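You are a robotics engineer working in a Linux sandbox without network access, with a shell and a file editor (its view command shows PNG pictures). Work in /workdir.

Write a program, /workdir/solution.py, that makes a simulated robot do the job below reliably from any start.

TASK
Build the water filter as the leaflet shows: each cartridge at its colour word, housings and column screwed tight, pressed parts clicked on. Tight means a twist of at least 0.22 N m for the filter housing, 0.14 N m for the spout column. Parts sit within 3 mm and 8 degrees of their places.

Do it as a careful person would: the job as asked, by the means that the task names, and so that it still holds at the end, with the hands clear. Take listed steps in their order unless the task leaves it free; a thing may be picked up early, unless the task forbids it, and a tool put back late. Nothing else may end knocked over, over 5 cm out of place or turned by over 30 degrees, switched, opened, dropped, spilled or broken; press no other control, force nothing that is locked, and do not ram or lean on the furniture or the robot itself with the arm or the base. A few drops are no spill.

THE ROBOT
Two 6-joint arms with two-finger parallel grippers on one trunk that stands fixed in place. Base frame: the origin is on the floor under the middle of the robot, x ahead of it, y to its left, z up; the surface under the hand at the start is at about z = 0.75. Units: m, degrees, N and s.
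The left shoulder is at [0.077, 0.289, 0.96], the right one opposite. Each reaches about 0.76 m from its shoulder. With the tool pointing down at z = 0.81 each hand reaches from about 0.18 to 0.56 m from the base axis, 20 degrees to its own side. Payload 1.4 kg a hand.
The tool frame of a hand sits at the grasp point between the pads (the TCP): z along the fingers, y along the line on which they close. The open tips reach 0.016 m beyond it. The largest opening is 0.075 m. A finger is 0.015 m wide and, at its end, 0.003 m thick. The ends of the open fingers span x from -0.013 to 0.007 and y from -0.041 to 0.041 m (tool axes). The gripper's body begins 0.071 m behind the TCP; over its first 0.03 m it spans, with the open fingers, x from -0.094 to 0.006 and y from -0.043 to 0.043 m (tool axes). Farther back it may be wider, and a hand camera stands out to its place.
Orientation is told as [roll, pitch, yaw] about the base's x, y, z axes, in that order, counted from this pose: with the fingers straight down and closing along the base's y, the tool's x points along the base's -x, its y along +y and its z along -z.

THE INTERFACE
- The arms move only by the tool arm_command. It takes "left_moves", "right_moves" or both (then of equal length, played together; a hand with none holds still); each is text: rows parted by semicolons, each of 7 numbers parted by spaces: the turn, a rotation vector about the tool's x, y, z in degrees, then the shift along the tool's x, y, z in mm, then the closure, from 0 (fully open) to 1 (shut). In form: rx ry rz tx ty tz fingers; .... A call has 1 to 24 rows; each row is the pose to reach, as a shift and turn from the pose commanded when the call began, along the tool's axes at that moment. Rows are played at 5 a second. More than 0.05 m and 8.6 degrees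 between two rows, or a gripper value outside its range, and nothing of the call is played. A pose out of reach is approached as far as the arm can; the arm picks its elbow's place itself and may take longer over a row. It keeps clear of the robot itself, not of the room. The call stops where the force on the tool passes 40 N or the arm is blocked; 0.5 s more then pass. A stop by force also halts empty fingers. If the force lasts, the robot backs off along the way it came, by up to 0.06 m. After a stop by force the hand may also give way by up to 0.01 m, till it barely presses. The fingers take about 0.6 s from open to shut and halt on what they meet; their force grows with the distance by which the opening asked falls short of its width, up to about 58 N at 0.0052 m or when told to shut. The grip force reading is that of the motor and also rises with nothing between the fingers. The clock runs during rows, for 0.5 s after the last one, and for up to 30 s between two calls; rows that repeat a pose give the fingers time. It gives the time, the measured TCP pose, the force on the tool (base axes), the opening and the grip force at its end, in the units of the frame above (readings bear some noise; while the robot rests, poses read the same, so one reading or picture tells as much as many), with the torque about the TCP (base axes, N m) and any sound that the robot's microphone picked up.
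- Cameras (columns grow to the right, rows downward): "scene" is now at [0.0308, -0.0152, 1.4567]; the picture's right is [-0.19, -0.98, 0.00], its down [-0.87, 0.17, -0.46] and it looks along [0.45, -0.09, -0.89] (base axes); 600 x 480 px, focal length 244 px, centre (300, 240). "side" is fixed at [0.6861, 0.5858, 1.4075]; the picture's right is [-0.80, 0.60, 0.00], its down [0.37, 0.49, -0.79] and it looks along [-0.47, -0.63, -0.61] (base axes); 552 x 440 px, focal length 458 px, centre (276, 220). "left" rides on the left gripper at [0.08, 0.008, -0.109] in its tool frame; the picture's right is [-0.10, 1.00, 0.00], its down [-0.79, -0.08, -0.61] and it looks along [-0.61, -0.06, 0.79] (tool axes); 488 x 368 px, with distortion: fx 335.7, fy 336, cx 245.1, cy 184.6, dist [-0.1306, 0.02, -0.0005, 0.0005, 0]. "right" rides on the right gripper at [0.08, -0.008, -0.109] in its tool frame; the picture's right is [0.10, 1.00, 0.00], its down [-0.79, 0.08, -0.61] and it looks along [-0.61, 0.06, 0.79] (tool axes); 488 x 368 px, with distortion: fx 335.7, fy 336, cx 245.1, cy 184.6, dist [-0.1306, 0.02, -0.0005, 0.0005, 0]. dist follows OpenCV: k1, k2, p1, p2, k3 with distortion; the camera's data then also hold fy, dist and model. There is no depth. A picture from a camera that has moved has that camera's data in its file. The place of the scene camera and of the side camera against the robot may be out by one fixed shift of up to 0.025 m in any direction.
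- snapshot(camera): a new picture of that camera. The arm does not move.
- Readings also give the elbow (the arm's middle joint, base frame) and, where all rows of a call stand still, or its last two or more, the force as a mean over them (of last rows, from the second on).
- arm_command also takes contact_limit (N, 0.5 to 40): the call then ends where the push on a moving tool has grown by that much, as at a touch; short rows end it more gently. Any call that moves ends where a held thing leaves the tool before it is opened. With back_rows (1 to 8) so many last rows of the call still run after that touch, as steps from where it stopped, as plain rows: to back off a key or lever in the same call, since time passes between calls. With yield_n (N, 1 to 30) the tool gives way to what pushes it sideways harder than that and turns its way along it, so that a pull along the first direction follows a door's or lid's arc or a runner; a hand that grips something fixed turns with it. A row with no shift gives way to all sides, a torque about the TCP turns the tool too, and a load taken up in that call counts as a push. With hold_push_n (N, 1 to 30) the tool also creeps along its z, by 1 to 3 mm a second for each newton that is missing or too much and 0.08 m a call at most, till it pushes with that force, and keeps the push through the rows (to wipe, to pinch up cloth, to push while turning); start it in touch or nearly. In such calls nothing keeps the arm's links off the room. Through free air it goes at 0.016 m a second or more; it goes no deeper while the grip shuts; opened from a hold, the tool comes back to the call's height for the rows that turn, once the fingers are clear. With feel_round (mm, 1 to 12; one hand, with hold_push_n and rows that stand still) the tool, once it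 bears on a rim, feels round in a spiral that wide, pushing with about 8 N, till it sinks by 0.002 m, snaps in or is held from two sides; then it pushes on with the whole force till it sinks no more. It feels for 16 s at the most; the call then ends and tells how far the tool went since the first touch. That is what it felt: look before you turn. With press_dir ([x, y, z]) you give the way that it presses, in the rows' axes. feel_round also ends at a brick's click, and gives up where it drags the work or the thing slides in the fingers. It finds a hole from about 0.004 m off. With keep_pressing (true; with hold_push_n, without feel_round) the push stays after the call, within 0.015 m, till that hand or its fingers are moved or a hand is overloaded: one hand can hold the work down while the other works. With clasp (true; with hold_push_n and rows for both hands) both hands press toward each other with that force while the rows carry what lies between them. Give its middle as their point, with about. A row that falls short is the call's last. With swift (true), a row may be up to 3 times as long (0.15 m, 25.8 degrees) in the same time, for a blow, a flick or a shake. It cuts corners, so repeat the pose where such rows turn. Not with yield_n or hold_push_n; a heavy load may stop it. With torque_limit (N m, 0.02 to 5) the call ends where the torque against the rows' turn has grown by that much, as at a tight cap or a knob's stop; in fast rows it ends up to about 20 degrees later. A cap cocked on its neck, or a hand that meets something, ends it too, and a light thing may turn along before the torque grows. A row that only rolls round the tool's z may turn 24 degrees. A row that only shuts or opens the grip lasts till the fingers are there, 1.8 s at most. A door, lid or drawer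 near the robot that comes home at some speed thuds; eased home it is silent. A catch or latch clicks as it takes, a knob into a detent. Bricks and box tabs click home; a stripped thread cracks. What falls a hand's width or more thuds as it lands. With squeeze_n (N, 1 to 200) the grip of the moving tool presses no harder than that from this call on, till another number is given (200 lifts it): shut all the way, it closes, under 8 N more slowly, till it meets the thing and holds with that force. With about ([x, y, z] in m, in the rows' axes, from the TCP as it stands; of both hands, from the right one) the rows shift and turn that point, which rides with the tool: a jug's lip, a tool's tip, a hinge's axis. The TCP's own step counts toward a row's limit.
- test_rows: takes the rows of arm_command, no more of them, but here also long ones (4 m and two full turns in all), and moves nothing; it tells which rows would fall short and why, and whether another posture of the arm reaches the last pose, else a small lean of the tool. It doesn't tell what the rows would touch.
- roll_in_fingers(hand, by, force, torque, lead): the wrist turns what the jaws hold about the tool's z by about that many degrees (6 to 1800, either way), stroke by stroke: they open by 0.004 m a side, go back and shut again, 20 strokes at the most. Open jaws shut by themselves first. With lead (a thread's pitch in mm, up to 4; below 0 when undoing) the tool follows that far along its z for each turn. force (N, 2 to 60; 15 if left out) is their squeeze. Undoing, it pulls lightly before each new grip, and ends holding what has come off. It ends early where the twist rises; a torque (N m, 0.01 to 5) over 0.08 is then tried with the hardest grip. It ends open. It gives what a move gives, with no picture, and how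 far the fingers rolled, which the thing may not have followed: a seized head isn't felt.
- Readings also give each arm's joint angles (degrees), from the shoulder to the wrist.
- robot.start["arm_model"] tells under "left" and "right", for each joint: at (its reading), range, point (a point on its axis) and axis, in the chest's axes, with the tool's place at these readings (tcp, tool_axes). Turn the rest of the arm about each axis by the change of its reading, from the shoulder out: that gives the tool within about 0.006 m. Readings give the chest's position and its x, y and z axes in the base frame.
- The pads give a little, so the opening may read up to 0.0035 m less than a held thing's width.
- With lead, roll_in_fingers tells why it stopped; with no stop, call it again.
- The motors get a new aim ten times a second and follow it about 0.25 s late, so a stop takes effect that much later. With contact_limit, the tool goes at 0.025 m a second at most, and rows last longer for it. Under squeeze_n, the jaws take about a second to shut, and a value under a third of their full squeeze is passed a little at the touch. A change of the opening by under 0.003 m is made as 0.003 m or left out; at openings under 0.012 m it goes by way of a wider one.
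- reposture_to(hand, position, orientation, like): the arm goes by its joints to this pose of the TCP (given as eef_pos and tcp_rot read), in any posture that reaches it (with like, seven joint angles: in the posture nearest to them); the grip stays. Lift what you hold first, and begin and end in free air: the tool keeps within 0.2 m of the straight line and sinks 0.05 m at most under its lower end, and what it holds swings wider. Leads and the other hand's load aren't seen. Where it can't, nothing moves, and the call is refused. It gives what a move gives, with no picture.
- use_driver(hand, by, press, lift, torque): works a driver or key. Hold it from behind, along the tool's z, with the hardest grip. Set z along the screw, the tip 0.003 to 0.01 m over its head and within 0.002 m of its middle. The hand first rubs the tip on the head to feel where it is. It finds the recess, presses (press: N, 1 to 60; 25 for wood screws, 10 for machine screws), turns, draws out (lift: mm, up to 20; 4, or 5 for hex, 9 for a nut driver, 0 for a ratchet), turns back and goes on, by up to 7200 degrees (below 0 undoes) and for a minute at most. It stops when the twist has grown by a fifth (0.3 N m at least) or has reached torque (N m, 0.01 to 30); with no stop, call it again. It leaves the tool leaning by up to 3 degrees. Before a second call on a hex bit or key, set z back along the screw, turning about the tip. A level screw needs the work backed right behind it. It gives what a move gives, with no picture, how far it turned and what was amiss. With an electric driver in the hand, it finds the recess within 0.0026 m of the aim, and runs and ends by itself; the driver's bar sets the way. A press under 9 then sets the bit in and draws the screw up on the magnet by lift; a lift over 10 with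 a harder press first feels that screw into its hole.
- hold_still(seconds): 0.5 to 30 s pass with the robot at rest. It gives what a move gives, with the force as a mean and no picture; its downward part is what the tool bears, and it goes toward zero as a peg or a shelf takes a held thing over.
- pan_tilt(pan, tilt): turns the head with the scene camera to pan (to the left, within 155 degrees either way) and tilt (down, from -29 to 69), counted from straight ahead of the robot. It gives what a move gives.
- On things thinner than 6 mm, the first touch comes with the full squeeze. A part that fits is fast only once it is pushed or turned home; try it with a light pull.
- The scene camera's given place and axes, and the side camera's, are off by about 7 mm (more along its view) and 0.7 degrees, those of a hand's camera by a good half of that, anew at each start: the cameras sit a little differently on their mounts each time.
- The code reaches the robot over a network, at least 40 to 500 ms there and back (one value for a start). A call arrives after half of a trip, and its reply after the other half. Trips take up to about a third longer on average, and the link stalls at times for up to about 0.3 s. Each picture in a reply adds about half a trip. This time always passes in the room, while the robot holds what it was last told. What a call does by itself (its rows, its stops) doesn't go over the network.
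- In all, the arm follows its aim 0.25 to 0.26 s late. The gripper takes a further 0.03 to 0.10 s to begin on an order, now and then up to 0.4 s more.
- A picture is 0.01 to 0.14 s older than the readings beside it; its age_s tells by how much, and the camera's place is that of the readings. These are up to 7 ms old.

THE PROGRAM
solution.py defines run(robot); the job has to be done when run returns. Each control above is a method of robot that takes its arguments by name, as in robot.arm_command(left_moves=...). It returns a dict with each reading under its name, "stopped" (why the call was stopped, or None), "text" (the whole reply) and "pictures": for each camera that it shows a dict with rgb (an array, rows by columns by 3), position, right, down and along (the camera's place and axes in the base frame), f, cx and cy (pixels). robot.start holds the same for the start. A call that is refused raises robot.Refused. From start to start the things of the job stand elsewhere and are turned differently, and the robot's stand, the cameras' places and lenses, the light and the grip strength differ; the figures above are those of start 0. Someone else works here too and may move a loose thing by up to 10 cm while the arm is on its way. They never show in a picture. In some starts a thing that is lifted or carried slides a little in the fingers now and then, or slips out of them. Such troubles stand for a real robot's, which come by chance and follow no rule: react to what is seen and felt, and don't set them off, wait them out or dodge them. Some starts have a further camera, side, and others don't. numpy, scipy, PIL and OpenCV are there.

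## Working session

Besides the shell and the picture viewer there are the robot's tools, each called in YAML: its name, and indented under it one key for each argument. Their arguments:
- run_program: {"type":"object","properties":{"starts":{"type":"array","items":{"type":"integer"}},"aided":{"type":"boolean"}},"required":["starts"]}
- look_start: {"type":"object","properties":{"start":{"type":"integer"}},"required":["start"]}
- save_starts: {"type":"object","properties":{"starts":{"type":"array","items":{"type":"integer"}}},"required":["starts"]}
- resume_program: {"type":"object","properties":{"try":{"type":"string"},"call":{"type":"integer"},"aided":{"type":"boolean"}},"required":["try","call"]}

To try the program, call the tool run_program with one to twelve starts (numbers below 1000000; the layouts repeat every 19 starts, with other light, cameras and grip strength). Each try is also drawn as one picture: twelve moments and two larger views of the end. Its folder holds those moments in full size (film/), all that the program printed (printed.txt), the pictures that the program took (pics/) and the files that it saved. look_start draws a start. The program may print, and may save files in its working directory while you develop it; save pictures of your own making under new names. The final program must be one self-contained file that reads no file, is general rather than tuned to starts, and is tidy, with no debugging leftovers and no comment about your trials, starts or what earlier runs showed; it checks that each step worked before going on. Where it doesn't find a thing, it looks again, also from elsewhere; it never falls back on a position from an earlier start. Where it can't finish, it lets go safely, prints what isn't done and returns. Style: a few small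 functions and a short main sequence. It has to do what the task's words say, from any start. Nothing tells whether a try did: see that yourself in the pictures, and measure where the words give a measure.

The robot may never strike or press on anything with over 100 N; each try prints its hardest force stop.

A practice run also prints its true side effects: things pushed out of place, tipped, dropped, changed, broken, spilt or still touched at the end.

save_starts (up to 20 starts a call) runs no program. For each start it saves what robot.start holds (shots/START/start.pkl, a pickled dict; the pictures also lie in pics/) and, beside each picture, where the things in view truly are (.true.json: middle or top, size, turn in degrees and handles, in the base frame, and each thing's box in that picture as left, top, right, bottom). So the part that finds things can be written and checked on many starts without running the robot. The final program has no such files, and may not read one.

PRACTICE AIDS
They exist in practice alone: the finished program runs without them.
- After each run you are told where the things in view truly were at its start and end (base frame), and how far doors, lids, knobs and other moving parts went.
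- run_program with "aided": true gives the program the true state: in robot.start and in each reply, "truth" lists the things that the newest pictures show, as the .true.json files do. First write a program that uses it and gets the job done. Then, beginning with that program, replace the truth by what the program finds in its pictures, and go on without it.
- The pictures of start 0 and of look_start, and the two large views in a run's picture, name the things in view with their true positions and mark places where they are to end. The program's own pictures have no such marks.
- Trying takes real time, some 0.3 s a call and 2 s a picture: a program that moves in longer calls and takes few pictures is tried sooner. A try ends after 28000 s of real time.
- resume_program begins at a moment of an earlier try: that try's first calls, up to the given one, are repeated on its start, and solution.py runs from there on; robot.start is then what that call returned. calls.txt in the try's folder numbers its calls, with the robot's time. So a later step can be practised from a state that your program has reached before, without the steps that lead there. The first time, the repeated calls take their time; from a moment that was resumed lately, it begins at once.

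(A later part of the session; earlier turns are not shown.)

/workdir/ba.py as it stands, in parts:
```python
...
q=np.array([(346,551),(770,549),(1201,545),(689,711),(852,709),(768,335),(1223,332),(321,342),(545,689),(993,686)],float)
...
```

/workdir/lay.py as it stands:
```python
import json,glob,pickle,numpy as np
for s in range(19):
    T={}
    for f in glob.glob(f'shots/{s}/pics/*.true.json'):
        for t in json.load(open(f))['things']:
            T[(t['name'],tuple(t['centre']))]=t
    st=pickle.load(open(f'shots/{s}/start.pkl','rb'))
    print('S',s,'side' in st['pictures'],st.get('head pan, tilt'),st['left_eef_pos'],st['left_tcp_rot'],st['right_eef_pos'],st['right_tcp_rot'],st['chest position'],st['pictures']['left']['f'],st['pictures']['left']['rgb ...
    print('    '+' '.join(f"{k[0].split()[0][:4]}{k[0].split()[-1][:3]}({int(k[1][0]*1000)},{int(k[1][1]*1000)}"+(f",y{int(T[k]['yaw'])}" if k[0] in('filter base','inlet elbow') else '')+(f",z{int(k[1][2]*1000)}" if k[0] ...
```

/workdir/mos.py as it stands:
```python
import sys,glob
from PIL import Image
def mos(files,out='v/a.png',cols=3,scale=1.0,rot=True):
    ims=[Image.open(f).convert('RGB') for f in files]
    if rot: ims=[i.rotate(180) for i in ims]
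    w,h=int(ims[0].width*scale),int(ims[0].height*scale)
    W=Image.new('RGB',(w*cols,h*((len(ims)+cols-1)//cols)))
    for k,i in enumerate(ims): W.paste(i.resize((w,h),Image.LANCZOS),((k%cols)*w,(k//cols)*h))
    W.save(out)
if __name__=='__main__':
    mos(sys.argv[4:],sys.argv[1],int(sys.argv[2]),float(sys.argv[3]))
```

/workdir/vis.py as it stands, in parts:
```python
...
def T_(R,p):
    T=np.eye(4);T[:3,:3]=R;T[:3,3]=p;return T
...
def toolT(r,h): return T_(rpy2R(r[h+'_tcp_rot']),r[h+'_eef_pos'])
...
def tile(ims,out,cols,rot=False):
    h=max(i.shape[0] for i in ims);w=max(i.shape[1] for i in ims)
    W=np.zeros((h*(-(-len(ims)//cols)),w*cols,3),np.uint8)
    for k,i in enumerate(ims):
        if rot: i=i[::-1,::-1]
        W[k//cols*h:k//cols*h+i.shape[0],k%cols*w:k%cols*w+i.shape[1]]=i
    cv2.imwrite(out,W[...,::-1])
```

View /workdir/v/a.png

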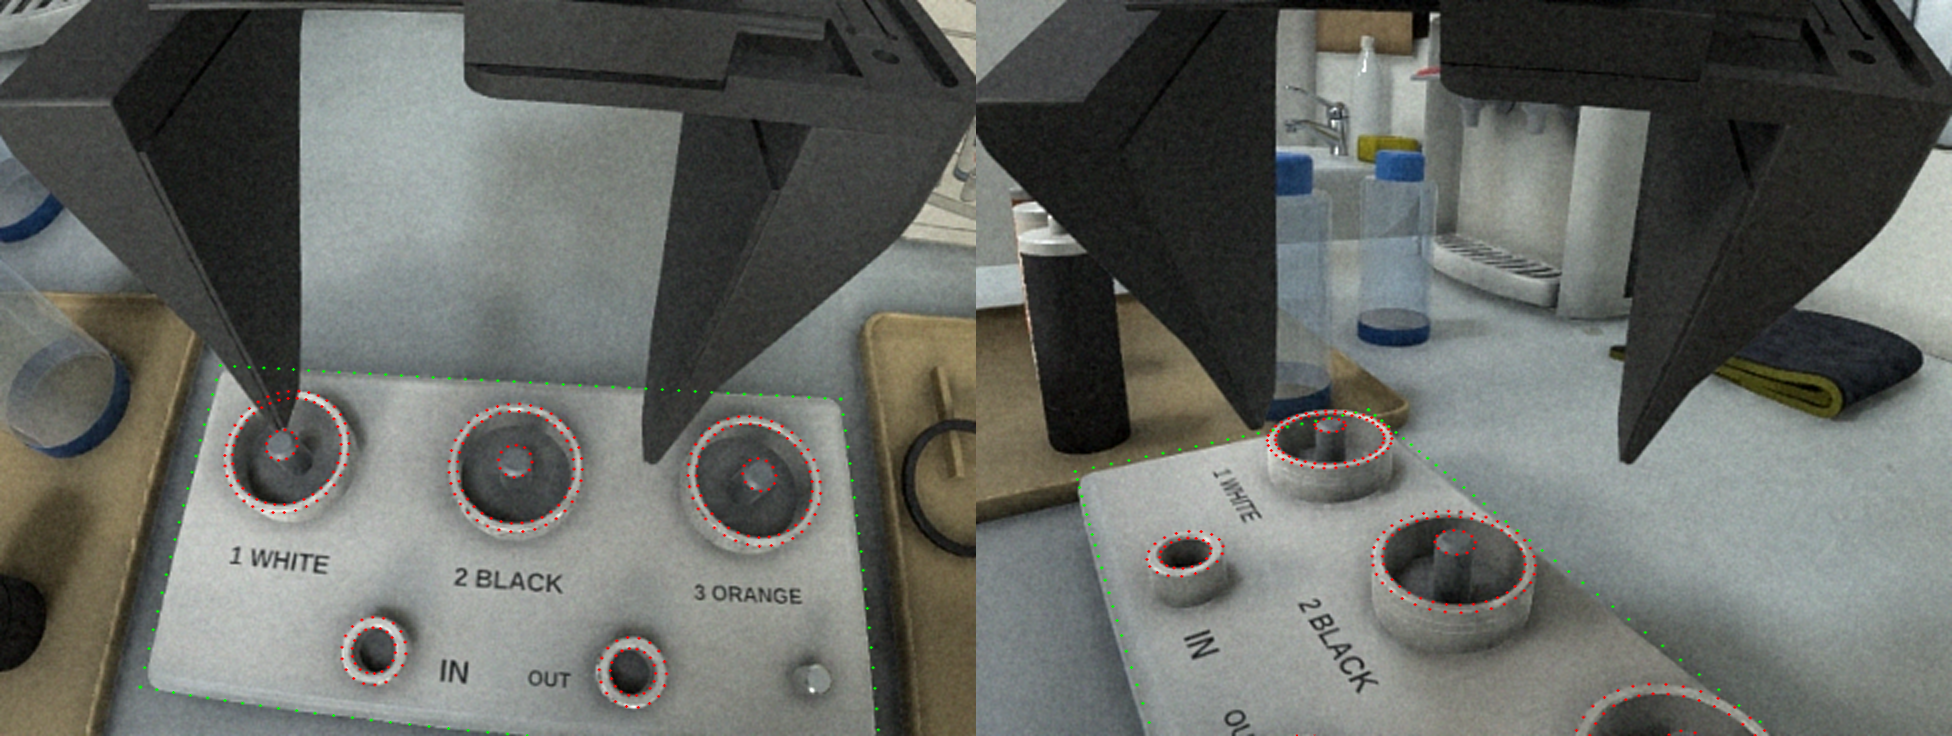

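```bash
cd /workdir
cat > k2.py <<'E'
from vis import *
def turn(axis,a):
    c,s=np.cos(a),np.sin(a);i,j=(axis+1)%3,(axis+2)%3;R=np.eye(3);R[i,i]=R[j,j]=c;R[j,i]=s;R[i,j]=-s;return R
TOOL=turn(1,np.pi/2)
UP,FORE,WR,HAND=.264,np.array([.245,0,.06]),.074,.1663
def fk(sy,q):
    R1=turn(2,q[0]);R4=R1@turn(1,q[1]+q[2]+q[3]);R=R4@turn(2,q[4])@turn(0,q[5])@TOOL
    p=np.array([.06,.3*sy,.96])+R1@(np.array([.02,0,0])+turn(1,q[1])@[0,0,UP]+turn(1,q[1]+q[2])@FORE)+R4[:,0]*WR+R[:,2]*HAND
    return T_(R,p)
def ik(sy,T):
    w=T[:3,3]-HAND*T[:3,2]-[.06,.3*sy,.96];a=np.arctan2(w[1],w[0]);z=turn(2,-a)@T[:3,2]
    pit=np.arctan2(-z[2],z[0]);yaw=np.arcsin(z[1]);x=np.hypot(w[0],w[1])-.02-WR*np.cos(pit);h=w[2]+WR*np.sin(pit)
    L=np.linalg.norm(FORE);d=np.hypot(x,h);b=np.arccos((d*d-UP*UP-L*L)/(2*UP*L))
    q2=np.arctan2(x,h)-np.arctan2(L*np.sin(b),UP+L*np.cos(b));q3=b-np.arctan2(FORE[0],FORE[2])
    M=(turn(2,a)@turn(1,pit)@turn(2,yaw)).T@T[:3,:3]@TOOL.T
    return np.array([a,q2,q3,pit-q2-q3,yaw,np.arctan2(M[2,1],M[1,1])])
E
python3 - <<'E'
from k2 import *
np.set_printoptions(precision=2)
for run in('004_start0',):
  G=[l for l in pickle.load(open(f'runs/{run}/log.pkl','rb')) if l[0]=='go' and l[1]=='right']
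  prev=None;D=[];E=[]
  for i,l in enumerate(G):
    qc=np.degrees(ik(-1,T_(l[3],l[2])));q=np.degrees(ik(-1,toolT(l[4],'right')))
    if i==0 or i==100: print(q,l[4]['right_joint angles'])
    if prev is not None:
        D.append(q-prev);E.append(qc-q)
        if i>96: print((q-prev).round(0),qc-q)
    prev=q
  D=np.array(D);E=np.array(E)
  for j in range(6):
    a=E[:96][D[:96,j]>.12,j];b=E[:96][D[:96,j]<-.12,j];print(j,len(a),len(b),np.array([a.mean(),a.std(),b.mean(),b.std()]))
E
```

```text
[30.72 19.88 13.98 56.07  0.31 30.82] [27.4, 27.9, 0.0, 92.4, 59.7, 89.7, 27.5]
[  1.   8. -17.   9.  -0.   1.] [ 0.17  1.17 -1.32  0.53 -0.24  0.17]
[12.  5.  0. -5.  0. 12.] [-0.07  0.53  0.52 -0.71 -0.37 -0.07]
[-8. -7. 16. -8. -0. -8.] [-0.3  -0.65  0.1  -0.22 -0.3  -0.6 ]
[25.27 19.91 22.76 48.22  0.21 25.66] [22.3, 27.7, 0.0, 101.4, 51.8, 89.8, 22.7]
[-10.  -7.  11.  -3.  -0. -10.] [-0.25 -0.35 -0.55  0.   -0.21 -0.65]
[12.  3. -1. -3.  0. 12.] [ 0.22  0.78 -0.66 -0.38 -0.32  0.22]
[ -2.   6. -14.  24.  11.  -4.] [-0.29  0.88 -0.84  0.49  0.47 -0.38]
[ -4.   4. -18.  10.  -3.  -3.] [-0.3   0.92 -0.97  0.6  -0.32 -0.66]
[  4. -11.  20. -21.  -8. -35.] [ 0.27 -0.96  0.5  -0.27 -0.45 -0.33]
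[  5.   5.  -4.  -1.  -0. -35.] [ 0.18  0.83 -0.64 -0.59 -0.19 -0.42]
[-8. -7. 11. -4. -0. -9.] [-0.26 -0.94  0.38 -0.15 -0.11 -0.47]
[ -6. -19.  31. -40.  11.  27.] [-0.33 -0.63  0.31 -0.29  0.41  0.18]
[ -5.   5.  11. -30.   8.  -0.] [-0.33  0.62  0.81 -1.36  0.44 -0.26]
[ 12.  16. -51.  76. -20.  94.] [-0.27  0.61 -0.75  0.57  0.39  0.34]
[ 12. -14.  34. -38. -17. -30.] [ 0.07 -0.76  0.44 -0.26 -0.43 -0.75]
[ -1.  -4.   6.  -2.   9. -20.] [ 0.16 -0.67  0.08  0.02  0.32 -0.4 ]
[-43. -13. -21.  51.   8. -22.] [-0.5  -0.2  -0.44  0.94  0.2  -0.8 ]
0 15 15 [ 0.22  0.09 -0.25  0.14]
1 12 12 [ 0.65  0.11 -0.94  0.19]
2 28 26 [ 0.49  0.17 -0.61  0.17]
3 17 14 [ 0.29  0.27 -0.59  0.11]
4 0 0 [nan nan nan nan]
5 11 12 [ 0.22  0.09 -0.55  0.22]<stdin>:15: RuntimeWarning: Mean of empty slice.
numpy/_core/_methods.py:144: RuntimeWarning: invalid value encountered in scalar divide
  ret = ret.dtype.type(ret / rcount)
numpy/_core/_methods.py:222: RuntimeWarning: Degrees of freedom <= 0 for slice
  ret = _var(a, axis=axis, dtype=dtype, out=out, ddof=ddof,
numpy/_core/_methods.py:180: RuntimeWarning: invalid value encountered in divide
  arrmean = um.true_divide(arrmean, div, out=arrmean,
numpy/_core/_methods.py:214: RuntimeWarning: invalid value encountered in scalar divide
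  ret = ret.dtype.type(ret / rcount)
```

```bash
cd /workdir; sed -i 's/+R\[:,2\]\*HAND/+R@HAND/; s/HAND\*T\[:3,2\]/T[:3,:3]@HAND/; s/,\.074,\.1663/,.074,np.array([.044,0,.1663])/' k2.py
python3 - <<'E' 2>/dev/null
from k2 import *
np.set_printoptions(precision=2)
for run in('004_start0',):
  G=[l for l in pickle.load(open(f'runs/{run}/log.pkl','rb')) if l[0]=='go' and l[1]=='right']
  prev=None;D=[];E=[]
  for i,l in enumerate(G):
    qc=np.degrees(ik(-1,T_(l[3],l[2])));q=np.degrees(ik(-1,toolT(l[4],'right')))
    if i in(0,108): print(q,l[4]['right_joint angles'])
    if prev is not None:
        D.append(q-prev);E.append(qc-q)
        if i>96: print((q-prev).round(0),qc-q)
    prev=q
  D=np.array(D);E=np.array(E)
  for j in range(6):
    a=E[:96][D[:96,j]>.12,j];b=E[:96][D[:96,j]<-.12,j];print(j,len(a),len(b),np.array([a.mean(),a.std(),b.mean(),b.std()]))
E
```

```text
[27.36 27.85  2.47 59.63  0.31 27.46] [27.4, 27.9, 0.0, 92.4, 59.7, 89.7, 27.5]
[  1.   9. -20.  10.   0.   1.] [ 0.18  1.27 -1.62  0.71 -0.26  0.18]
[11.  4.  2. -6.  0. 11.] [-0.07  0.46  0.55 -0.7  -0.39 -0.07]
[-8. -7. 17. -9. -0. -7.] [-0.25 -0.63  0.02 -0.17 -0.25 -0.55]
[-9. -7. 11. -4. -0. -9.] [-0.17 -0.33 -0.68  0.1  -0.16 -0.56]
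[11.  2.  0. -3.  0. 11.] [ 0.24  0.72 -0.73 -0.26 -0.3   0.24]
[ -1.   8. -14.  22.  10.  -3.] [-0.22  0.94 -0.94  0.55  0.46 -0.31]
[ -3.   6. -21.  12.  -2.  -2.] [-0.23  1.07 -1.31  0.76 -0.33 -0.58]
[  7. -11.  20. -21.  -7. -32.] [ 0.31 -0.99  0.59 -0.32 -0.46 -0.29]
[  8.   3.  -2.  -2.  -0. -32.] [ 0.18  0.8  -0.73 -0.46 -0.21 -0.42]
[-7. -8. 14. -6. -0. -8.] [-0.2  -0.99  0.49 -0.2  -0.17 -0.4 ]
[ -8. -21.  30. -37.  10.  24.] [-0.34 -0.68  0.32 -0.26  0.38  0.16]
[ 24.37   6.44  51.12  -9.57  17.59 -18.75] [24.4, 6.4, 0.0, 141.2, -9.6, 72.4, -18.8]
[ -5.  -0.  12. -26.   8.  -0.] [-0.28  0.29  0.94 -1.19  0.41 -0.21]
[  2.  21. -48.  68. -18.  85.] [-0.25  0.6  -0.68  0.55  0.34  0.36]
[ 13. -14.  31. -35. -15. -28.] [ 0.13 -0.75  0.37 -0.21 -0.39 -0.68]
[  1.  -2.   4.  -2.   8. -18.] [ 0.2  -0.62  0.05  0.02  0.33 -0.34]
[-40.  -8. -20.  46.   7. -19.] [-0.37 -0.19 -0.36  0.85  0.2  -0.67]
0 13 15 [ 0.19  0.08 -0.2   0.13]
1 13 12 [ 0.67  0.1  -0.98  0.23]
2 28 26 [ 0.52  0.21 -0.66  0.32]
3 18 15 [ 0.33  0.26 -0.58  0.11]
4 0 0 [nan nan nan nan]
5 10 12 [ 0.2   0.09 -0.5   0.2 ]
```

```bash
cd /workdir; cat > core0.py <<'E'
import numpy as np, cv2, pickle, time
from scipy.spatial.transform import Rotation
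np.set_printoptions(precision=2,suppress=True,linewidth=200)
LOG=[]
def save(name='log.pkl'): pickle.dump(LOG,open(name,'wb'))
def turn(axis,a):
    c,s=np.cos(a),np.sin(a);i,j=(axis+1)%3,(axis+2)%3;R=np.eye(3);R[i,i]=R[j,j]=c;R[j,i]=s;R[i,j]=-s;return R
def frame(R=np.eye(3),p=(0,0,0)):
    T=np.eye(4);T[:3,:3]=R;T[:3,3]=p;return T
def twist(x): return frame(Rotation.from_rotvec(x[:3]).as_matrix(),x[3:6])
def untwist(T): return np.r_[Rotation.from_matrix(T[:3,:3]).as_rotvec(),T[:3,3]]
inv=np.linalg.inv; norm=np.linalg.norm; rad=np.radians
DOWN=np.diag([-1.,1,-1]);TOOL=turn(1,np.pi/2)
UPPER,FORE,WRIST,HAND=.264,np.array([.245,0,.06]),.074,np.array([.044,0,.1663])
LOW,HIGH=rad([-140,-85,-74,-86.5,-85,-116]),rad([140,115,83,86.5,85,116])
FRICTION=rad([.2,.8,.58,.42,.35,.35])
def tool(p,pitch=0,yaw=0): return frame(turn(2,rad(yaw))@turn(1,-rad(pitch))@DOWN,p)
def fk(root,q):
    R1=turn(2,q[0]);R4=R1@turn(1,q[1]+q[2]+q[3]);R=R4@turn(2,q[4])@turn(0,q[5])@TOOL
    return frame(R,root+R1@(np.array([.02,0,0])+turn(1,q[1])@[0,0,UPPER]+turn(1,q[1]+q[2])@FORE)+R4[:,0]*WRIST+R@HAND)
def ik(root,T):
    w=T[:3,3]-T[:3,:3]@HAND-root;a=np.arctan2(w[1],w[0]);z=turn(2,-a)@T[:3,2]
    pit=np.arctan2(-z[2],z[0]);yaw=np.arcsin(z[1]);x=np.hypot(w[0],w[1])-.02-WRIST*np.cos(pit);h=w[2]+WRIST*np.sin(pit)
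    L=norm(FORE);b=np.arccos(np.clip((x*x+h*h-UPPER**2-L*L)/(2*UPPER*L),-1,1))
    q2=np.arctan2(x,h)-np.arctan2(L*np.sin(b),UPPER+L*np.cos(b));q3=b-np.arctan2(FORE[0],FORE[2])
    M=(turn(2,a)@turn(1,pit)@turn(2,yaw)).T@T[:3,:3]@TOOL.T
    return np.array([a,q2,q3,pit-q2-q3,yaw,np.arctan2(M[2,1],M[1,1])])
def extra(r):
    return {k:v for k,v in r.items() if not(k.startswith(('left_','right_','chest','head')) or k in('text','time_s','truth','pictures','stopped') or 'allow a turn' in k)}
class Arm:
    def __init__(s,robot,side):
        s.robot,s.side=robot,side;s.root=np.array([.06,.3 if side=='left' else -.3,.96]);s.grip=0;s.lead=np.zeros(6);s.way=np.zeros(6);s.q=None;s.note(robot.start)
    def note(s,r):
        s.r=r;s.T=frame(Rotation.from_euler('xyz',r[s.side+'_tcp_rot'],degrees=True).as_matrix()@DOWN,r[s.side+'_eef_pos']);s.q=ik(s.root,s.T);s.width=r[s.side+'_width'];s.force=np.array(r[s.side+'_ft_force'])
    def ok(s,T):
        q=ik(s.root,T);return bool(np.all(q>LOW)&np.all(q<HIGH))
    def path(s,goal,step=.035,deg=7.5):
        def polar(T):
            d=T[:3,3]-s.root;a=np.arctan2(d[1],d[0]);return np.array([np.hypot(d[0],d[1]),a,d[2]]),turn(2,-a)@T[:3,:3]
        (a,Ra),(b,Rb)=polar(s.T),polar(goal);roll=ik(s.root,goal)[5]-s.q[5]
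        rv=Rotation.from_matrix(Ra.T@Rb@turn(2,-roll)).as_rotvec()
        dist=np.hypot(norm((b-a)[[0,2]]),(b-a)[1]*max(a[0],b[0]));ang=norm(rv)+abs(roll-(b-a)[1])
        n=int(np.ceil(1.3*max(dist/step,ang/rad(deg),.1)));out=[]
        for k in range(1,n+1):
            t=k/n;t=.45*t+.55*t*t*(3-2*t);c=a+(b-a)*t
            out.append(frame(turn(2,c[1])@Ra@Rotation.from_rotvec(rv*t).as_matrix()@turn(2,roll*t),s.root+[c[0]*np.cos(c[1]),c[0]*np.sin(c[1]),c[2]]))
        return out
    def play(s,poses,grip=None,hold=1,free=True,dead=.03,**kw):
        s.grip=s.grip if grip is None else grip
        while len(poses)+hold>24:
            s.play(poses[:20],hold=0,free=free,**kw);poses=poses[20:]
        q0=s.q;back=inv(fk(s.root,s.q+s.lead));lead=s.lead.copy();at=s.q.copy();rows=[];q=s.q
        for T in poses:
            q=ik(s.root,T);q=np.clip(q,LOW,HIGH);go=abs(q-at)>rad(dead);lead[go]=(FRICTION*np.sign(q-at))[go];at[go]=q[go]
            x=untwist(back@fk(s.root,q+lead));rows.append(' '.join(f'{v:.3f}' for v in[*np.degrees(x[:3]),*x[3:]*1000,s.grip]))
        if not rows: rows=[f'0 0 0 0 0 0 {s.grip}']
        r=s.robot.arm_command(**{s.side+'_moves':'; '.join(rows+rows[-1:]*hold)},**kw);s.note(r)
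        s.lead=q+lead-s.q
        if r['stopped'] or 'hold_push_n' in kw: s.lead=np.zeros(6)
        elif free and hold:
            moved=(abs(s.q-q0)>rad(1))&(abs(lead)==FRICTION);s.lead=np.clip(np.where(moved,.5*s.lead+.5*lead,s.lead),-1.3*FRICTION,1.3*FRICTION)
        s.way=np.where(abs(s.q-q0)>rad(.15),np.sign(lead),s.way)
        LOG.append(('go',s.side,poses[-1] if poses else None,kw,r))
        if r['stopped'] or extra(r): print('   ',s.side,r['stopped'],extra(r))
        return r
    def move(s,goal,tol=None,step=.035,**kw):
        assert s.ok(goal),('unreachable',goal[:3,3],np.degrees(ik(s.root,goal)))
        r=s.play(s.path(goal,step),**kw);errs=[norm(goal[:3,3]-s.T[:3,3])*1000]
        while tol and errs[-1]>tol*1000 and len(errs)<6:
            r=s.play([goal],dead=.08);errs.append(norm(goal[:3,3]-s.T[:3,3])*1000)
        s.errs=np.array(errs);return r
    def fingers(s,width,hold=3,**kw):
        return s.play([],grip=float(np.clip(1-width/.075,0,1)),hold=hold,free=False,**kw)
    def snap(s,tag=''):
        r=s.robot.snapshot(camera=s.side);LOG.append(('snap',s.side,tag,dict(s.r,way=s.way.copy(),lead=s.lead.copy()),r));return r
def truth(r,name): return [t for t in r['truth'] if name in t['name']]
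E
cat > exp.py <<'E'
def run(robot):
    R=Arm(robot,'right');L=Arm(robot,'left');rng=np.random.default_rng(1)
    b=truth(robot.start,'filter base')[0];c=np.array(b['centre']);print(b)
    for A in(R,L): A.move(tool(A.root*[0,1.45,0]+[.26,0,.98],0,45*np.sign(A.root[1])))
    for A in(R,L):
        for w in(.075,.04,0,.075): A.fingers(w);A.snap(f'w{w}')
        n=0;home=A.T.copy();az=np.degrees(np.arctan2(*(c-A.root)[[1,0]]))
        A.move(tool(A.root+[.3*np.cos(rad(az)),.3*np.sin(rad(az)),.0],10,az))
        while n<24:
            pit=rng.uniform(-10,35);yaw=az+rng.uniform(-75,75);z=rng.uniform(.85,.95)
            ahead=(z-.78)*np.tan(rad(pit+38))*rng.uniform(.2,.9)
            T=tool(c*[1,1,0]+[0,0,z]+rng.uniform(-.05,.05,3)*[1,1,0],pit,yaw)
            cam=T@[.08,0,-.109,1];d=np.r_[c[:2],.78]-cam[:3];d=T[:3,:3].T@d/norm(d)
            ang=np.degrees(np.arctan2(-d[0],d[2]))
            if not A.ok(T) or not 18<ang<36 or (z<.93 and max(cam[1],T[1,3])>c[1]+.1) or cam[0]<.2: continue
            A.move(T,tol=.0007);A.snap('base');n+=1;print(A.side,A.errs,np.degrees(ik(A.root,T)-A.q))
        A.move(tool(A.root+[.3*np.cos(rad(az)),.3*np.sin(rad(az)),.0],10,az));A.move(home)
    save()
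E
cat core0.py exp.py > solution.py
```

```text
(no output)
```

run_program:
  starts: [0,4,15]
  aided: true

```text
start 0: the program crashed; ended at 232 s after 194 calls; force stops 0; side effects: none; picture: runs/005_start0/film.png
truly, at the start (base frame, m): filter base middle [0.35, -0.09, 0.776], turned -90.0 degrees; housing seal middle [0.384, -0.273, 0.76], turned 130.0 degrees; sediment cartridge middle [0.3, 0.205, 0.808], turned -90.0 degrees; cartridge cap middle [0.205, 0.295, 0.761], turned -90.0 degrees; housing seal middle [0.411, -0.383, 0.763], turned -91.0 degrees; carbon cartridge middle [0.3, 0.115, 0.808], turned -90.0 degrees; cartridge cap middle [0.205, 0.205, 0.761], turned -90.0 degrees; housing seal middle [0.384, -0.475, 0.762], turned -113.0 degrees; mineral cartridge middle [0.3, 0.295, 0.808], turned -90.0 degrees; cartridge cap middle [0.205, 0.115, 0.761], turned -90.0 degrees; flow limiter middle [0.308, -0.281, 0.764], turned -91.0 degrees; filter housing middle [0.425, 0.299, 0.82], turned -16.0 degrees; filter housing middle [0.519, 0.199, 0.816], turned 158.0 degrees; filter housing middle [0.4, 0.115, 0.82], turned -90.0 degrees; inlet elbow middle [0.22, -0.345, 0.772], turned -91.0 degrees; spout column middle [0.304, -0.325, 0.79], turned -124.0 degrees
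truly, at the end (base frame, m): filter base middle [0.35, -0.09, 0.776], turned -90.0 degrees; housing seal middle [0.384, -0.273, 0.76], turned 130.0 degrees; sediment cartridge middle [0.3, 0.205, 0.808], turned -90.0 degrees; cartridge cap middle [0.205, 0.295, 0.761], turned -90.0 degrees; housing seal middle [0.411, -0.383, 0.763], turned -91.0 degrees; carbon cartridge middle [0.3, 0.115, 0.808], turned -90.0 degrees; cartridge cap middle [0.205, 0.205, 0.761], turned -90.0 degrees; housing seal middle [0.384, -0.475, 0.762], turned -113.0 degrees; mineral cartridge middle [0.3, 0.295, 0.808], turned -90.0 degrees; cartridge cap middle [0.205, 0.115, 0.761], turned -90.0 degrees; inlet strainer middle [0.213, -0.28, 0.764], turned -91.0 degrees; flow limiter middle [0.308, -0.281, 0.764], turned -91.0 degrees; filter housing middle [0.425, 0.299, 0.82], turned -16.0 degrees; filter housing middle [0.519, 0.199, 0.816], turned 158.0 degrees; filter housing middle [0.4, 0.115, 0.82], turned -90.0 degrees; inlet elbow middle [0.22, -0.345, 0.772], turned -91.0 degrees
11  0.06]
right [1.76 1.69 0.44] [ 0.01 -0.    0.09 -0.07 -0.14  0.23]
right [1.54 2.15 2.14 1.36 0.52] [-0.01 -0.03  0.04  0.09 -0.03  0.09]
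right [2.52 0.73 3.34 3.3  2.3  0.94] [-0.06 -0.   -0.2   0.13  0.01  0.16]
right [2.45 1.01 0.89 1.34 2.31 1.09] [ 0.03 -0.24  0.18  0.07  0.01 -0.02]
right [2.44 0.82 0.66] [-0.01  0.06  0.03 -0.16 -0.08  0.15]
right [1.34 1.22 1.4  0.82 0.57] [-0.06 -0.19  0.18 -0.2  -0.02 -0.02]
right [0.96 1.87 1.22 1.43 1.18 1.  ] [-0.05 -0.06  0.12  0.1   0.11 -0.1 ]
right [1.76 0.74 1.28 2.25 1.5  2.01] [ 0.17 -0.04 -0.1  -0.28 -0.1   0.06]
right [0.88 0.6 ] [ 0.06 -0.02 -0.08  0.07  0.02 -0.21]
right [2.6  0.8  1.05 0.68] [ 0.03  0.02  0.06 -0.14  0.07 -0.12]
right [2.89 1.2  0.85 1.49 1.3  2.3 ] [-0.15 -0.06  0.56 -0.4   0.18  0.04]
right [2.2  0.65] [ 0.03  0.1  -0.12  0.26 -0.01  0.12]
right [0.87 1.86 1.83 2.2  1.62 0.42] [-0.08  0.04 -0.11  0.09  0.06  0.02]
right [1.85 1.13 0.82 0.58] [ 0.04 -0.1   0.04 -0.11 -0.1   0.08]
right [1.12 0.85 0.52] [-0.08  0.2  -0.15  0.15  0.    0.02]
right [1.42 1.06 1.4  1.27 0.41] [-0.02 -0.1   0.03 -0.01  0.05 -0.41]
right [1.54 1.71 1.13 0.48] [-0.06 -0.16  0.19 -0.13 -0.03  0.1 ]
right [1.36 0.93 0.3 ] [ 0.06 -0.    0.02  0.03 -0.09 -0.02]
left [1.82 2.51 1.56 0.61] [ 0.05 -0.17  0.38 -0.21  0.    0.01]
left [3.22 0.92 0.82 0.8  0.69] [ 0.    0.   -0.17  0.15  0.01 -0.03]
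left [4.17 1.91 4.23 2.15 0.39] [ 0.01  0.17 -0.25  0.15  0.1  -0.09]
left [3.5  2.88 4.37 2.26 7.13 5.56] [-0.05  0.47  0.43 -0.55 -0.19  0.05]
left [ 6.23  4.93  1.49 11.09  2.29  4.57] [ 0.01 -0.48  1.64 -0.62 -0.02  0.04]
Traceback (most recent call last):
  File "solution.py", line 92, in run
    A.move(T,tol=.0007);A.snap('base');n+=1;print(A.side,A.errs,np.degrees(ik(A.root,T)-A.q))
    ~~~~~~^^^^^^^^^^^^^
  File "solution.py", line 70, in move
    r=s.play([goal],dead=.08);errs.append(norm(goal[:3,3]-s.T[:3,3])*1000)
  File "solution.py", line 57, in play
    r=s.robot.arm_command(**{s.side+'_moves':'; '.join(rows+rows[-1:]*hold)},**kw);s.note(r)
Refused: row 1 steps farther than a row can; nothing moved

start 4: the program ran to its end; ended at 431 s after 335 calls; force stops 0; side effects: none; picture: runs/005_start4/film.png
truly, at the start (base frame, m): filter base middle [0.45, -0.04, 0.776], turned -90.0 degrees; housing seal middle [0.505, -0.245, 0.763], turned -90.0 degrees; sediment cartridge middle [0.39, 0.289, 0.808], turned -13.0 degrees; cartridge cap middle [0.305, 0.345, 0.761], turned -90.0 degrees; housing seal middle [0.505, -0.335, 0.763], turned -90.0 degrees; carbon cartridge middle [0.4, 0.165, 0.808], turned -90.0 degrees; cartridge cap middle [0.305, 0.255, 0.761], turned -90.0 degrees; housing seal middle [0.505, -0.425, 0.763], turned -90.0 degrees; mineral cartridge middle [0.4, 0.345, 0.808], turned -90.0 degrees; cartridge cap middle [0.305, 0.165, 0.761], turned -90.0 degrees; inlet strainer middle [0.305, -0.235, 0.764], turned -90.0 degrees; flow limiter middle [0.4, -0.235, 0.764], turned -90.0 degrees; filter housing middle [0.623, 0.341, 0.816], turned 94.0 degrees; filter housing middle [0.5, 0.255, 0.82],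 turned -90.0 degrees; filter housing middle [0.5, 0.165, 0.82], turned -90.0 degrees; inlet elbow middle [0.313, -0.3, 0.772], turned -90.0 degrees
truly, at the end (base frame, m): filter base middle [0.45, -0.04, 0.776], turned -90.0 degrees; housing seal middle [0.505, -0.245, 0.763], turned -90.0 degrees; sediment cartridge middle [0.39, 0.289, 0.808], turned -13.0 degrees; cartridge cap middle [0.305, 0.345, 0.761], turned -90.0 degrees; housing seal middle [0.505, -0.335, 0.763], turned -90.0 degrees; carbon cartridge middle [0.4, 0.165, 0.808], turned -90.0 degrees; cartridge cap middle [0.305, 0.255, 0.761], turned -90.0 degrees; housing seal middle [0.505, -0.425, 0.763], turned -90.0 degrees; mineral cartridge middle [0.4, 0.345, 0.808], turned -90.0 degrees; cartridge cap middle [0.305, 0.165, 0.761], turned -90.0 degrees; inlet strainer middle [0.305, -0.235, 0.764], turned -90.0 degrees; flow limiter middle [0.4, -0.235, 0.764], turned -90.0 degrees; filter housing middle [0.623, 0.341, 0.816], turned 94.0 degrees; filter housing middle [0.5, 0.255, 0.82], turned -90.0 degrees; filter housing middle [0.5, 0.165, 0.82], turned -90.0 degrees; inlet elbow middle [0.313, -0.3, 0.772], turned -90.0 degrees
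 [2.82 1.42 1.71 3.1  2.72 1.4 ] [-0.07  0.09 -0.39  0.2   0.06  0.06]
right [1.96 0.6 ] [-0.05 -0.6   1.26 -0.83  0.13  0.27]
right [3.99 1.68 0.71 4.21 2.57 4.13] [-0.03 -0.11  0.85 -0.15 -0.06  0.07]
right [2.52 3.41 0.78 4.5  4.36 2.88] [-0.06 -0.09 -0.32  0.05  0.02  0.14]
right [2.65 1.1  0.94 0.87 0.6 ] [-0.02 -0.04 -0.01 -0.07 -0.14  0.21]
right [3.63 4.71 3.73 2.36 1.71 2.89] [-0.03  0.08 -0.7   0.09  0.03  0.2 ]
right [1.14 1.01 0.67] [ 0.07  0.21 -0.27  0.2   0.02 -0.05]
right [3.27 1.62 1.25 2.83 1.39 1.31] [ 0.04  0.16 -0.01 -0.1  -0.1  -0.02]
right [2.08 0.94 1.04 1.04 0.87 1.54] [-0.15 -0.05  0.09  0.08 -0.07  0.05]
right [1.09 1.19 1.04 1.74 2.01 0.78] [ 0.01  0.11 -0.37  0.38 -0.11  0.02]
left [2.31 0.85 3.72 2.77 0.99 1.01] [-0.03 -0.07 -0.11  0.12  0.05  0.23]
left [3.29 3.02 2.12 3.24 0.63] [-0.05  0.35 -0.57  0.61  0.09  0.01]
left [7.77 5.16 2.63 1.01 1.26 1.18] [ 0.1   0.14 -0.24  0.27  0.05  0.12]
left [2.35 3.99 1.35 1.23 1.06 0.68] [-0.02  0.12 -0.12  0.06 -0.03 -0.29]
left [1.5  2.36 3.93 1.3  0.91 1.2 ] [ 0.    0.02 -0.07  0.33  0.18 -0.03]
left [4.04 2.12 5.07 2.61 1.23 1.74] [-0.14 -0.2   0.23 -0.39  0.04 -0.03]
left [6.28 2.73 1.63 3.1  1.69 0.55] [ 0.02 -0.14  0.39 -0.34  0.02  0.03]
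left [9.28 1.87 5.29 1.44 0.62] [-0.07  0.09 -0.2   0.12 -0.    0.02]
left [3.45 1.1  2.16 1.43 4.45 3.43] [-0.08  0.09 -0.61 -0.22  0.09 -0.05]
left [1.22 3.8  3.49 3.47 1.68 2.29] [-0.01  0.2   0.12 -0.07 -0.   -0.31]
left [3.28 7.42 2.   3.96 0.8  2.47] [ 0.01 -0.28  0.93 -0.4  -0.02 -0.28]
left [6.62 1.1  1.27 1.99 1.11 4.74] [-0.01  0.14  0.53  0.08  0.08 -0.05]
left [1.72 0.97 2.38 2.26 2.24 1.96] [ 0.05  0.2   0.04  0.05 -0.03  0.09]
left [6.1  1.02 0.76 2.28 1.73 1.22] [ 0.   -0.03 -0.17  0.06 -0.09 -0.13]
left [4.84 1.45 2.24 2.12 2.12 1.87] [-0.16  0.19 -0.03  0.08  0.06 -0.08]
left [3.08 2.5  4.   2.17 0.81 2.29] [ 0.12 -0.01 -0.39  0.09 -0.04 -0.19]
left [2.42 1.01 2.29 1.5  3.27 2.36] [ 0.03 -0.1  -0.1  -0.36 -0.03  0.11]
left [6.25 3.25 1.04 1.65 0.4 ] [-0.03 -0.09  0.11 -0.02  0.02 -0.03]
left [2.63 2.16 1.7  4.43 1.01 6.48] [ 0.02 -0.06  1.04  0.06  0.27 -0.01]
left [5.34 2.69 1.   1.11 0.89 1.8 ] [-0.11  0.05  0.24 -0.2  -0.03  0.11]
left [4.03 4.78 2.31 1.49 2.08 5.36] [-0.03 -0.02  1.13 -0.57 -0.05  0.05]
left [2.28 2.65 3.91 2.41 2.43 2.2 ] [-0.04  0.01 -0.53  0.32  0.1  -0.19]
left [2.36 1.92 0.97 1.   0.77 4.  ] [-0.14  0.11  0.65 -0.42  0.07  0.11]
left [3.3  0.89 3.83 3.48 4.15 5.71] [-0.04  0.66 -2.39  1.1   0.17 -0.01]

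start 15: the program ran to its end; ended at 438 s after 316 calls; force stops 0; side effects: none; picture: runs/005_start15/film.png
truly, at the start (base frame, m): filter base middle [0.4, -0.04, 0.776], turned -90.0 degrees; housing seal middle [0.421, -0.238, 0.763], turned -88.0 degrees; sediment cartridge middle [0.349, 0.255, 0.808], turned -88.0 degrees; cartridge cap middle [0.251, 0.341, 0.761], turned -88.0 degrees; housing seal middle [0.425, -0.328, 0.763], turned -88.0 degrees; carbon cartridge middle [0.353, 0.165, 0.808], turned -88.0 degrees; cartridge cap middle [0.254, 0.251, 0.761], turned -88.0 degrees; housing seal middle [0.428, -0.418, 0.763], turned -88.0 degrees; mineral cartridge middle [0.345, 0.345, 0.808], turned -88.0 degrees; cartridge cap middle [0.258, 0.161, 0.761], turned -88.0 degrees; inlet strainer middle [0.221, -0.235, 0.764], turned -88.0 degrees; flow limiter middle [0.316, -0.231, 0.764], turned -88.0 degrees; filter housing middle [0.421, 0.355, 0.82], turned 141.0 degrees; filter housing middle [0.449, 0.259, 0.82], turned -88.0 degrees; filter housing middle [0.453, 0.169, 0.82], turned -88.0 degrees; inlet elbow middle [0.231, -0.299, 0.772], turned -88.0 degrees
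truly, at the end (base frame, m): filter base middle [0.4, -0.04, 0.776], turned -90.0 degrees; housing seal middle [0.421, -0.238, 0.763], turned -88.0 degrees; sediment cartridge middle [0.349, 0.255, 0.808], turned -88.0 degrees; cartridge cap middle [0.251, 0.341, 0.761], turned -88.0 degrees; housing seal middle [0.425, -0.328, 0.763], turned -88.0 degrees; carbon cartridge middle [0.353, 0.165, 0.808], turned -88.0 degrees; cartridge cap middle [0.254, 0.251, 0.761], turned -88.0 degrees; housing seal middle [0.428, -0.418, 0.763], turned -88.0 degrees; mineral cartridge middle [0.345, 0.345, 0.808], turned -88.0 degrees; cartridge cap middle [0.258, 0.161, 0.761], turned -88.0 degrees; inlet strainer middle [0.221, -0.235, 0.764], turned -88.0 degrees; flow limiter middle [0.316, -0.231, 0.764], turned -88.0 degrees; filter housing middle [0.421, 0.355, 0.82], turned 141.0 degrees; filter housing middle [0.449, 0.259, 0.82], turned -88.0 degrees; filter housing middle [0.453, 0.169, 0.82], turned -88.0 degrees; inlet elbow middle [0.231, -0.299, 0.772], turned -88.0 degrees
2 -0.17  0.32 -0.15 -0.05 -0.22]
right [3.79 0.54] [-0.08 -0.07  0.07 -0.14  0.11 -0.15]
right [0.65] [-0.04 -0.46  0.91 -0.73  0.05 -0.2 ]
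right [2.84 2.11 1.58 2.09 3.46 1.19] [ 0.01 -0.16 -0.04  0.04  0.09 -0.01]
right [2.19 1.02 0.45] [ 0.06  0.12 -0.12  0.2  -0.07  0.07]
right [2.61 2.81 0.6 ] [ 0.05 -0.12  0.13 -0.14  0.04 -0.11]
right [1.38 0.95 0.91 1.3  1.3  1.99] [ 0.19  0.03  0.4  -0.36 -0.26  0.  ]
right [2.16 2.69 0.13] [ 0.02  0.08 -0.11  0.09 -0.1   0.05]
right [1.25 3.15 0.51] [ 0.06  0.07 -0.07 -0.03 -0.06  0.04]
right [1.27 0.98 0.9  0.42] [ 0.03  0.02 -0.03 -0.08 -0.05 -0.04]
right [3.09 2.66 1.41 1.22 4.22 0.96] [-0.13  0.18 -0.26  0.03  0.2  -0.13]
right [1.02 0.34] [ 0.01 -0.08  0.13 -0.09 -0.01  0.32]
right [2.82 3.23 2.45 1.5  0.66] [-0.01  0.14 -0.2   0.05  0.1   0.  ]
left [3.7  1.33 1.85 3.38 1.51 1.08] [ 0.04  0.06 -0.31  0.25  0.11 -0.06]
left [3.61 1.79 1.78 1.01 1.22 3.61] [ 0.01 -0.65  0.37 -0.69 -0.05 -0.03]
left [6.18 2.33 1.05 4.53 1.21 4.43] [-0.06  0.04 -0.61 -0.33  0.01  0.02]
left [5.59 1.09 3.26 4.52 5.53 1.34] [ 0.08 -0.13  0.1  -0.02  0.2   0.04]
left [2.3  9.36 1.4  2.63 2.67 8.68] [ 0.13 -1.46  4.84 -2.1  -0.06  0.07]
left [7.47 5.48 5.49 2.49 2.19 0.2 ] [-0.02  0.23 -0.42  0.38  0.01 -0.23]
left [3.77 0.93 3.89 8.62 2.44 0.52] [-0.06  0.11 -0.19  0.2   0.06  0.02]
left [5.95 0.51] [-0.1   0.03  0.02  0.03  0.19  0.11]
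left [2.1  1.84 0.61] [-0.02  0.19 -0.19  0.18  0.1  -0.06]
left [2.1  7.12 0.94 1.09 4.08 8.8 ] [-0.   -0.54 -0.88  0.06 -0.05  0.15]
left [3.52 1.43 1.59 0.88 0.94 3.13] [-0.02  0.06 -0.57  0.04  0.09 -0.01]
left [4.25 0.52] [-0.04 -0.5   0.9  -0.47  0.11 -0.13]
left [4.52 3.26 2.5  4.43 1.48 1.14] [ 0.03 -0.11 -0.05  0.06  0.03 -0.08]
left [6.26 0.93 2.8  6.32 4.53 5.13] [-0.12  0.33  0.56 -0.21  0.07 -0.24]
left [1.87 1.48 1.34 1.1  0.81 0.89] [ 0.03 -0.13  0.2  -0.05  0.08  0.06]
left [1.4  0.8  1.52 3.77 3.18 1.95] [-0.03  0.02  0.25  0.01  0.05  0.04]
left [2.52 1.39 0.79 3.23 2.01 6.81] [-0.01 -0.15 -1.08 -0.06 -0.05 -0.1 ]
left [1.6  0.83 0.37] [ 0.04 -0.01 -0.03  0.03 -0.22  0.09]
left [3.25 5.98 6.08 1.06 0.92 1.1 ] [ 0.15 -0.1   0.41 -0.22 -0.25 -0.06]
left [4.69 5.58 5.83 7.26 2.79 2.76] [-0.09 -0.12  0.45  0.16  0.   -0.11]
left [0.66] [-0.07 -0.66  1.08 -0.73  0.03  0.12]
left [2.69 1.01 1.15 1.72 2.18 2.  ] [-0.1   0.29 -0.11  0.25 -0.04 -0.32]
left [2.53 4.03 0.8  0.42] [ 0.02 -0.03  0.05 -0.06 -0.15 -0.14]
left [0.86 1.72 3.06 8.92 5.91 5.12] [ 0.01  0.08 -1.16  0.22 -0.05  0.  ]
```

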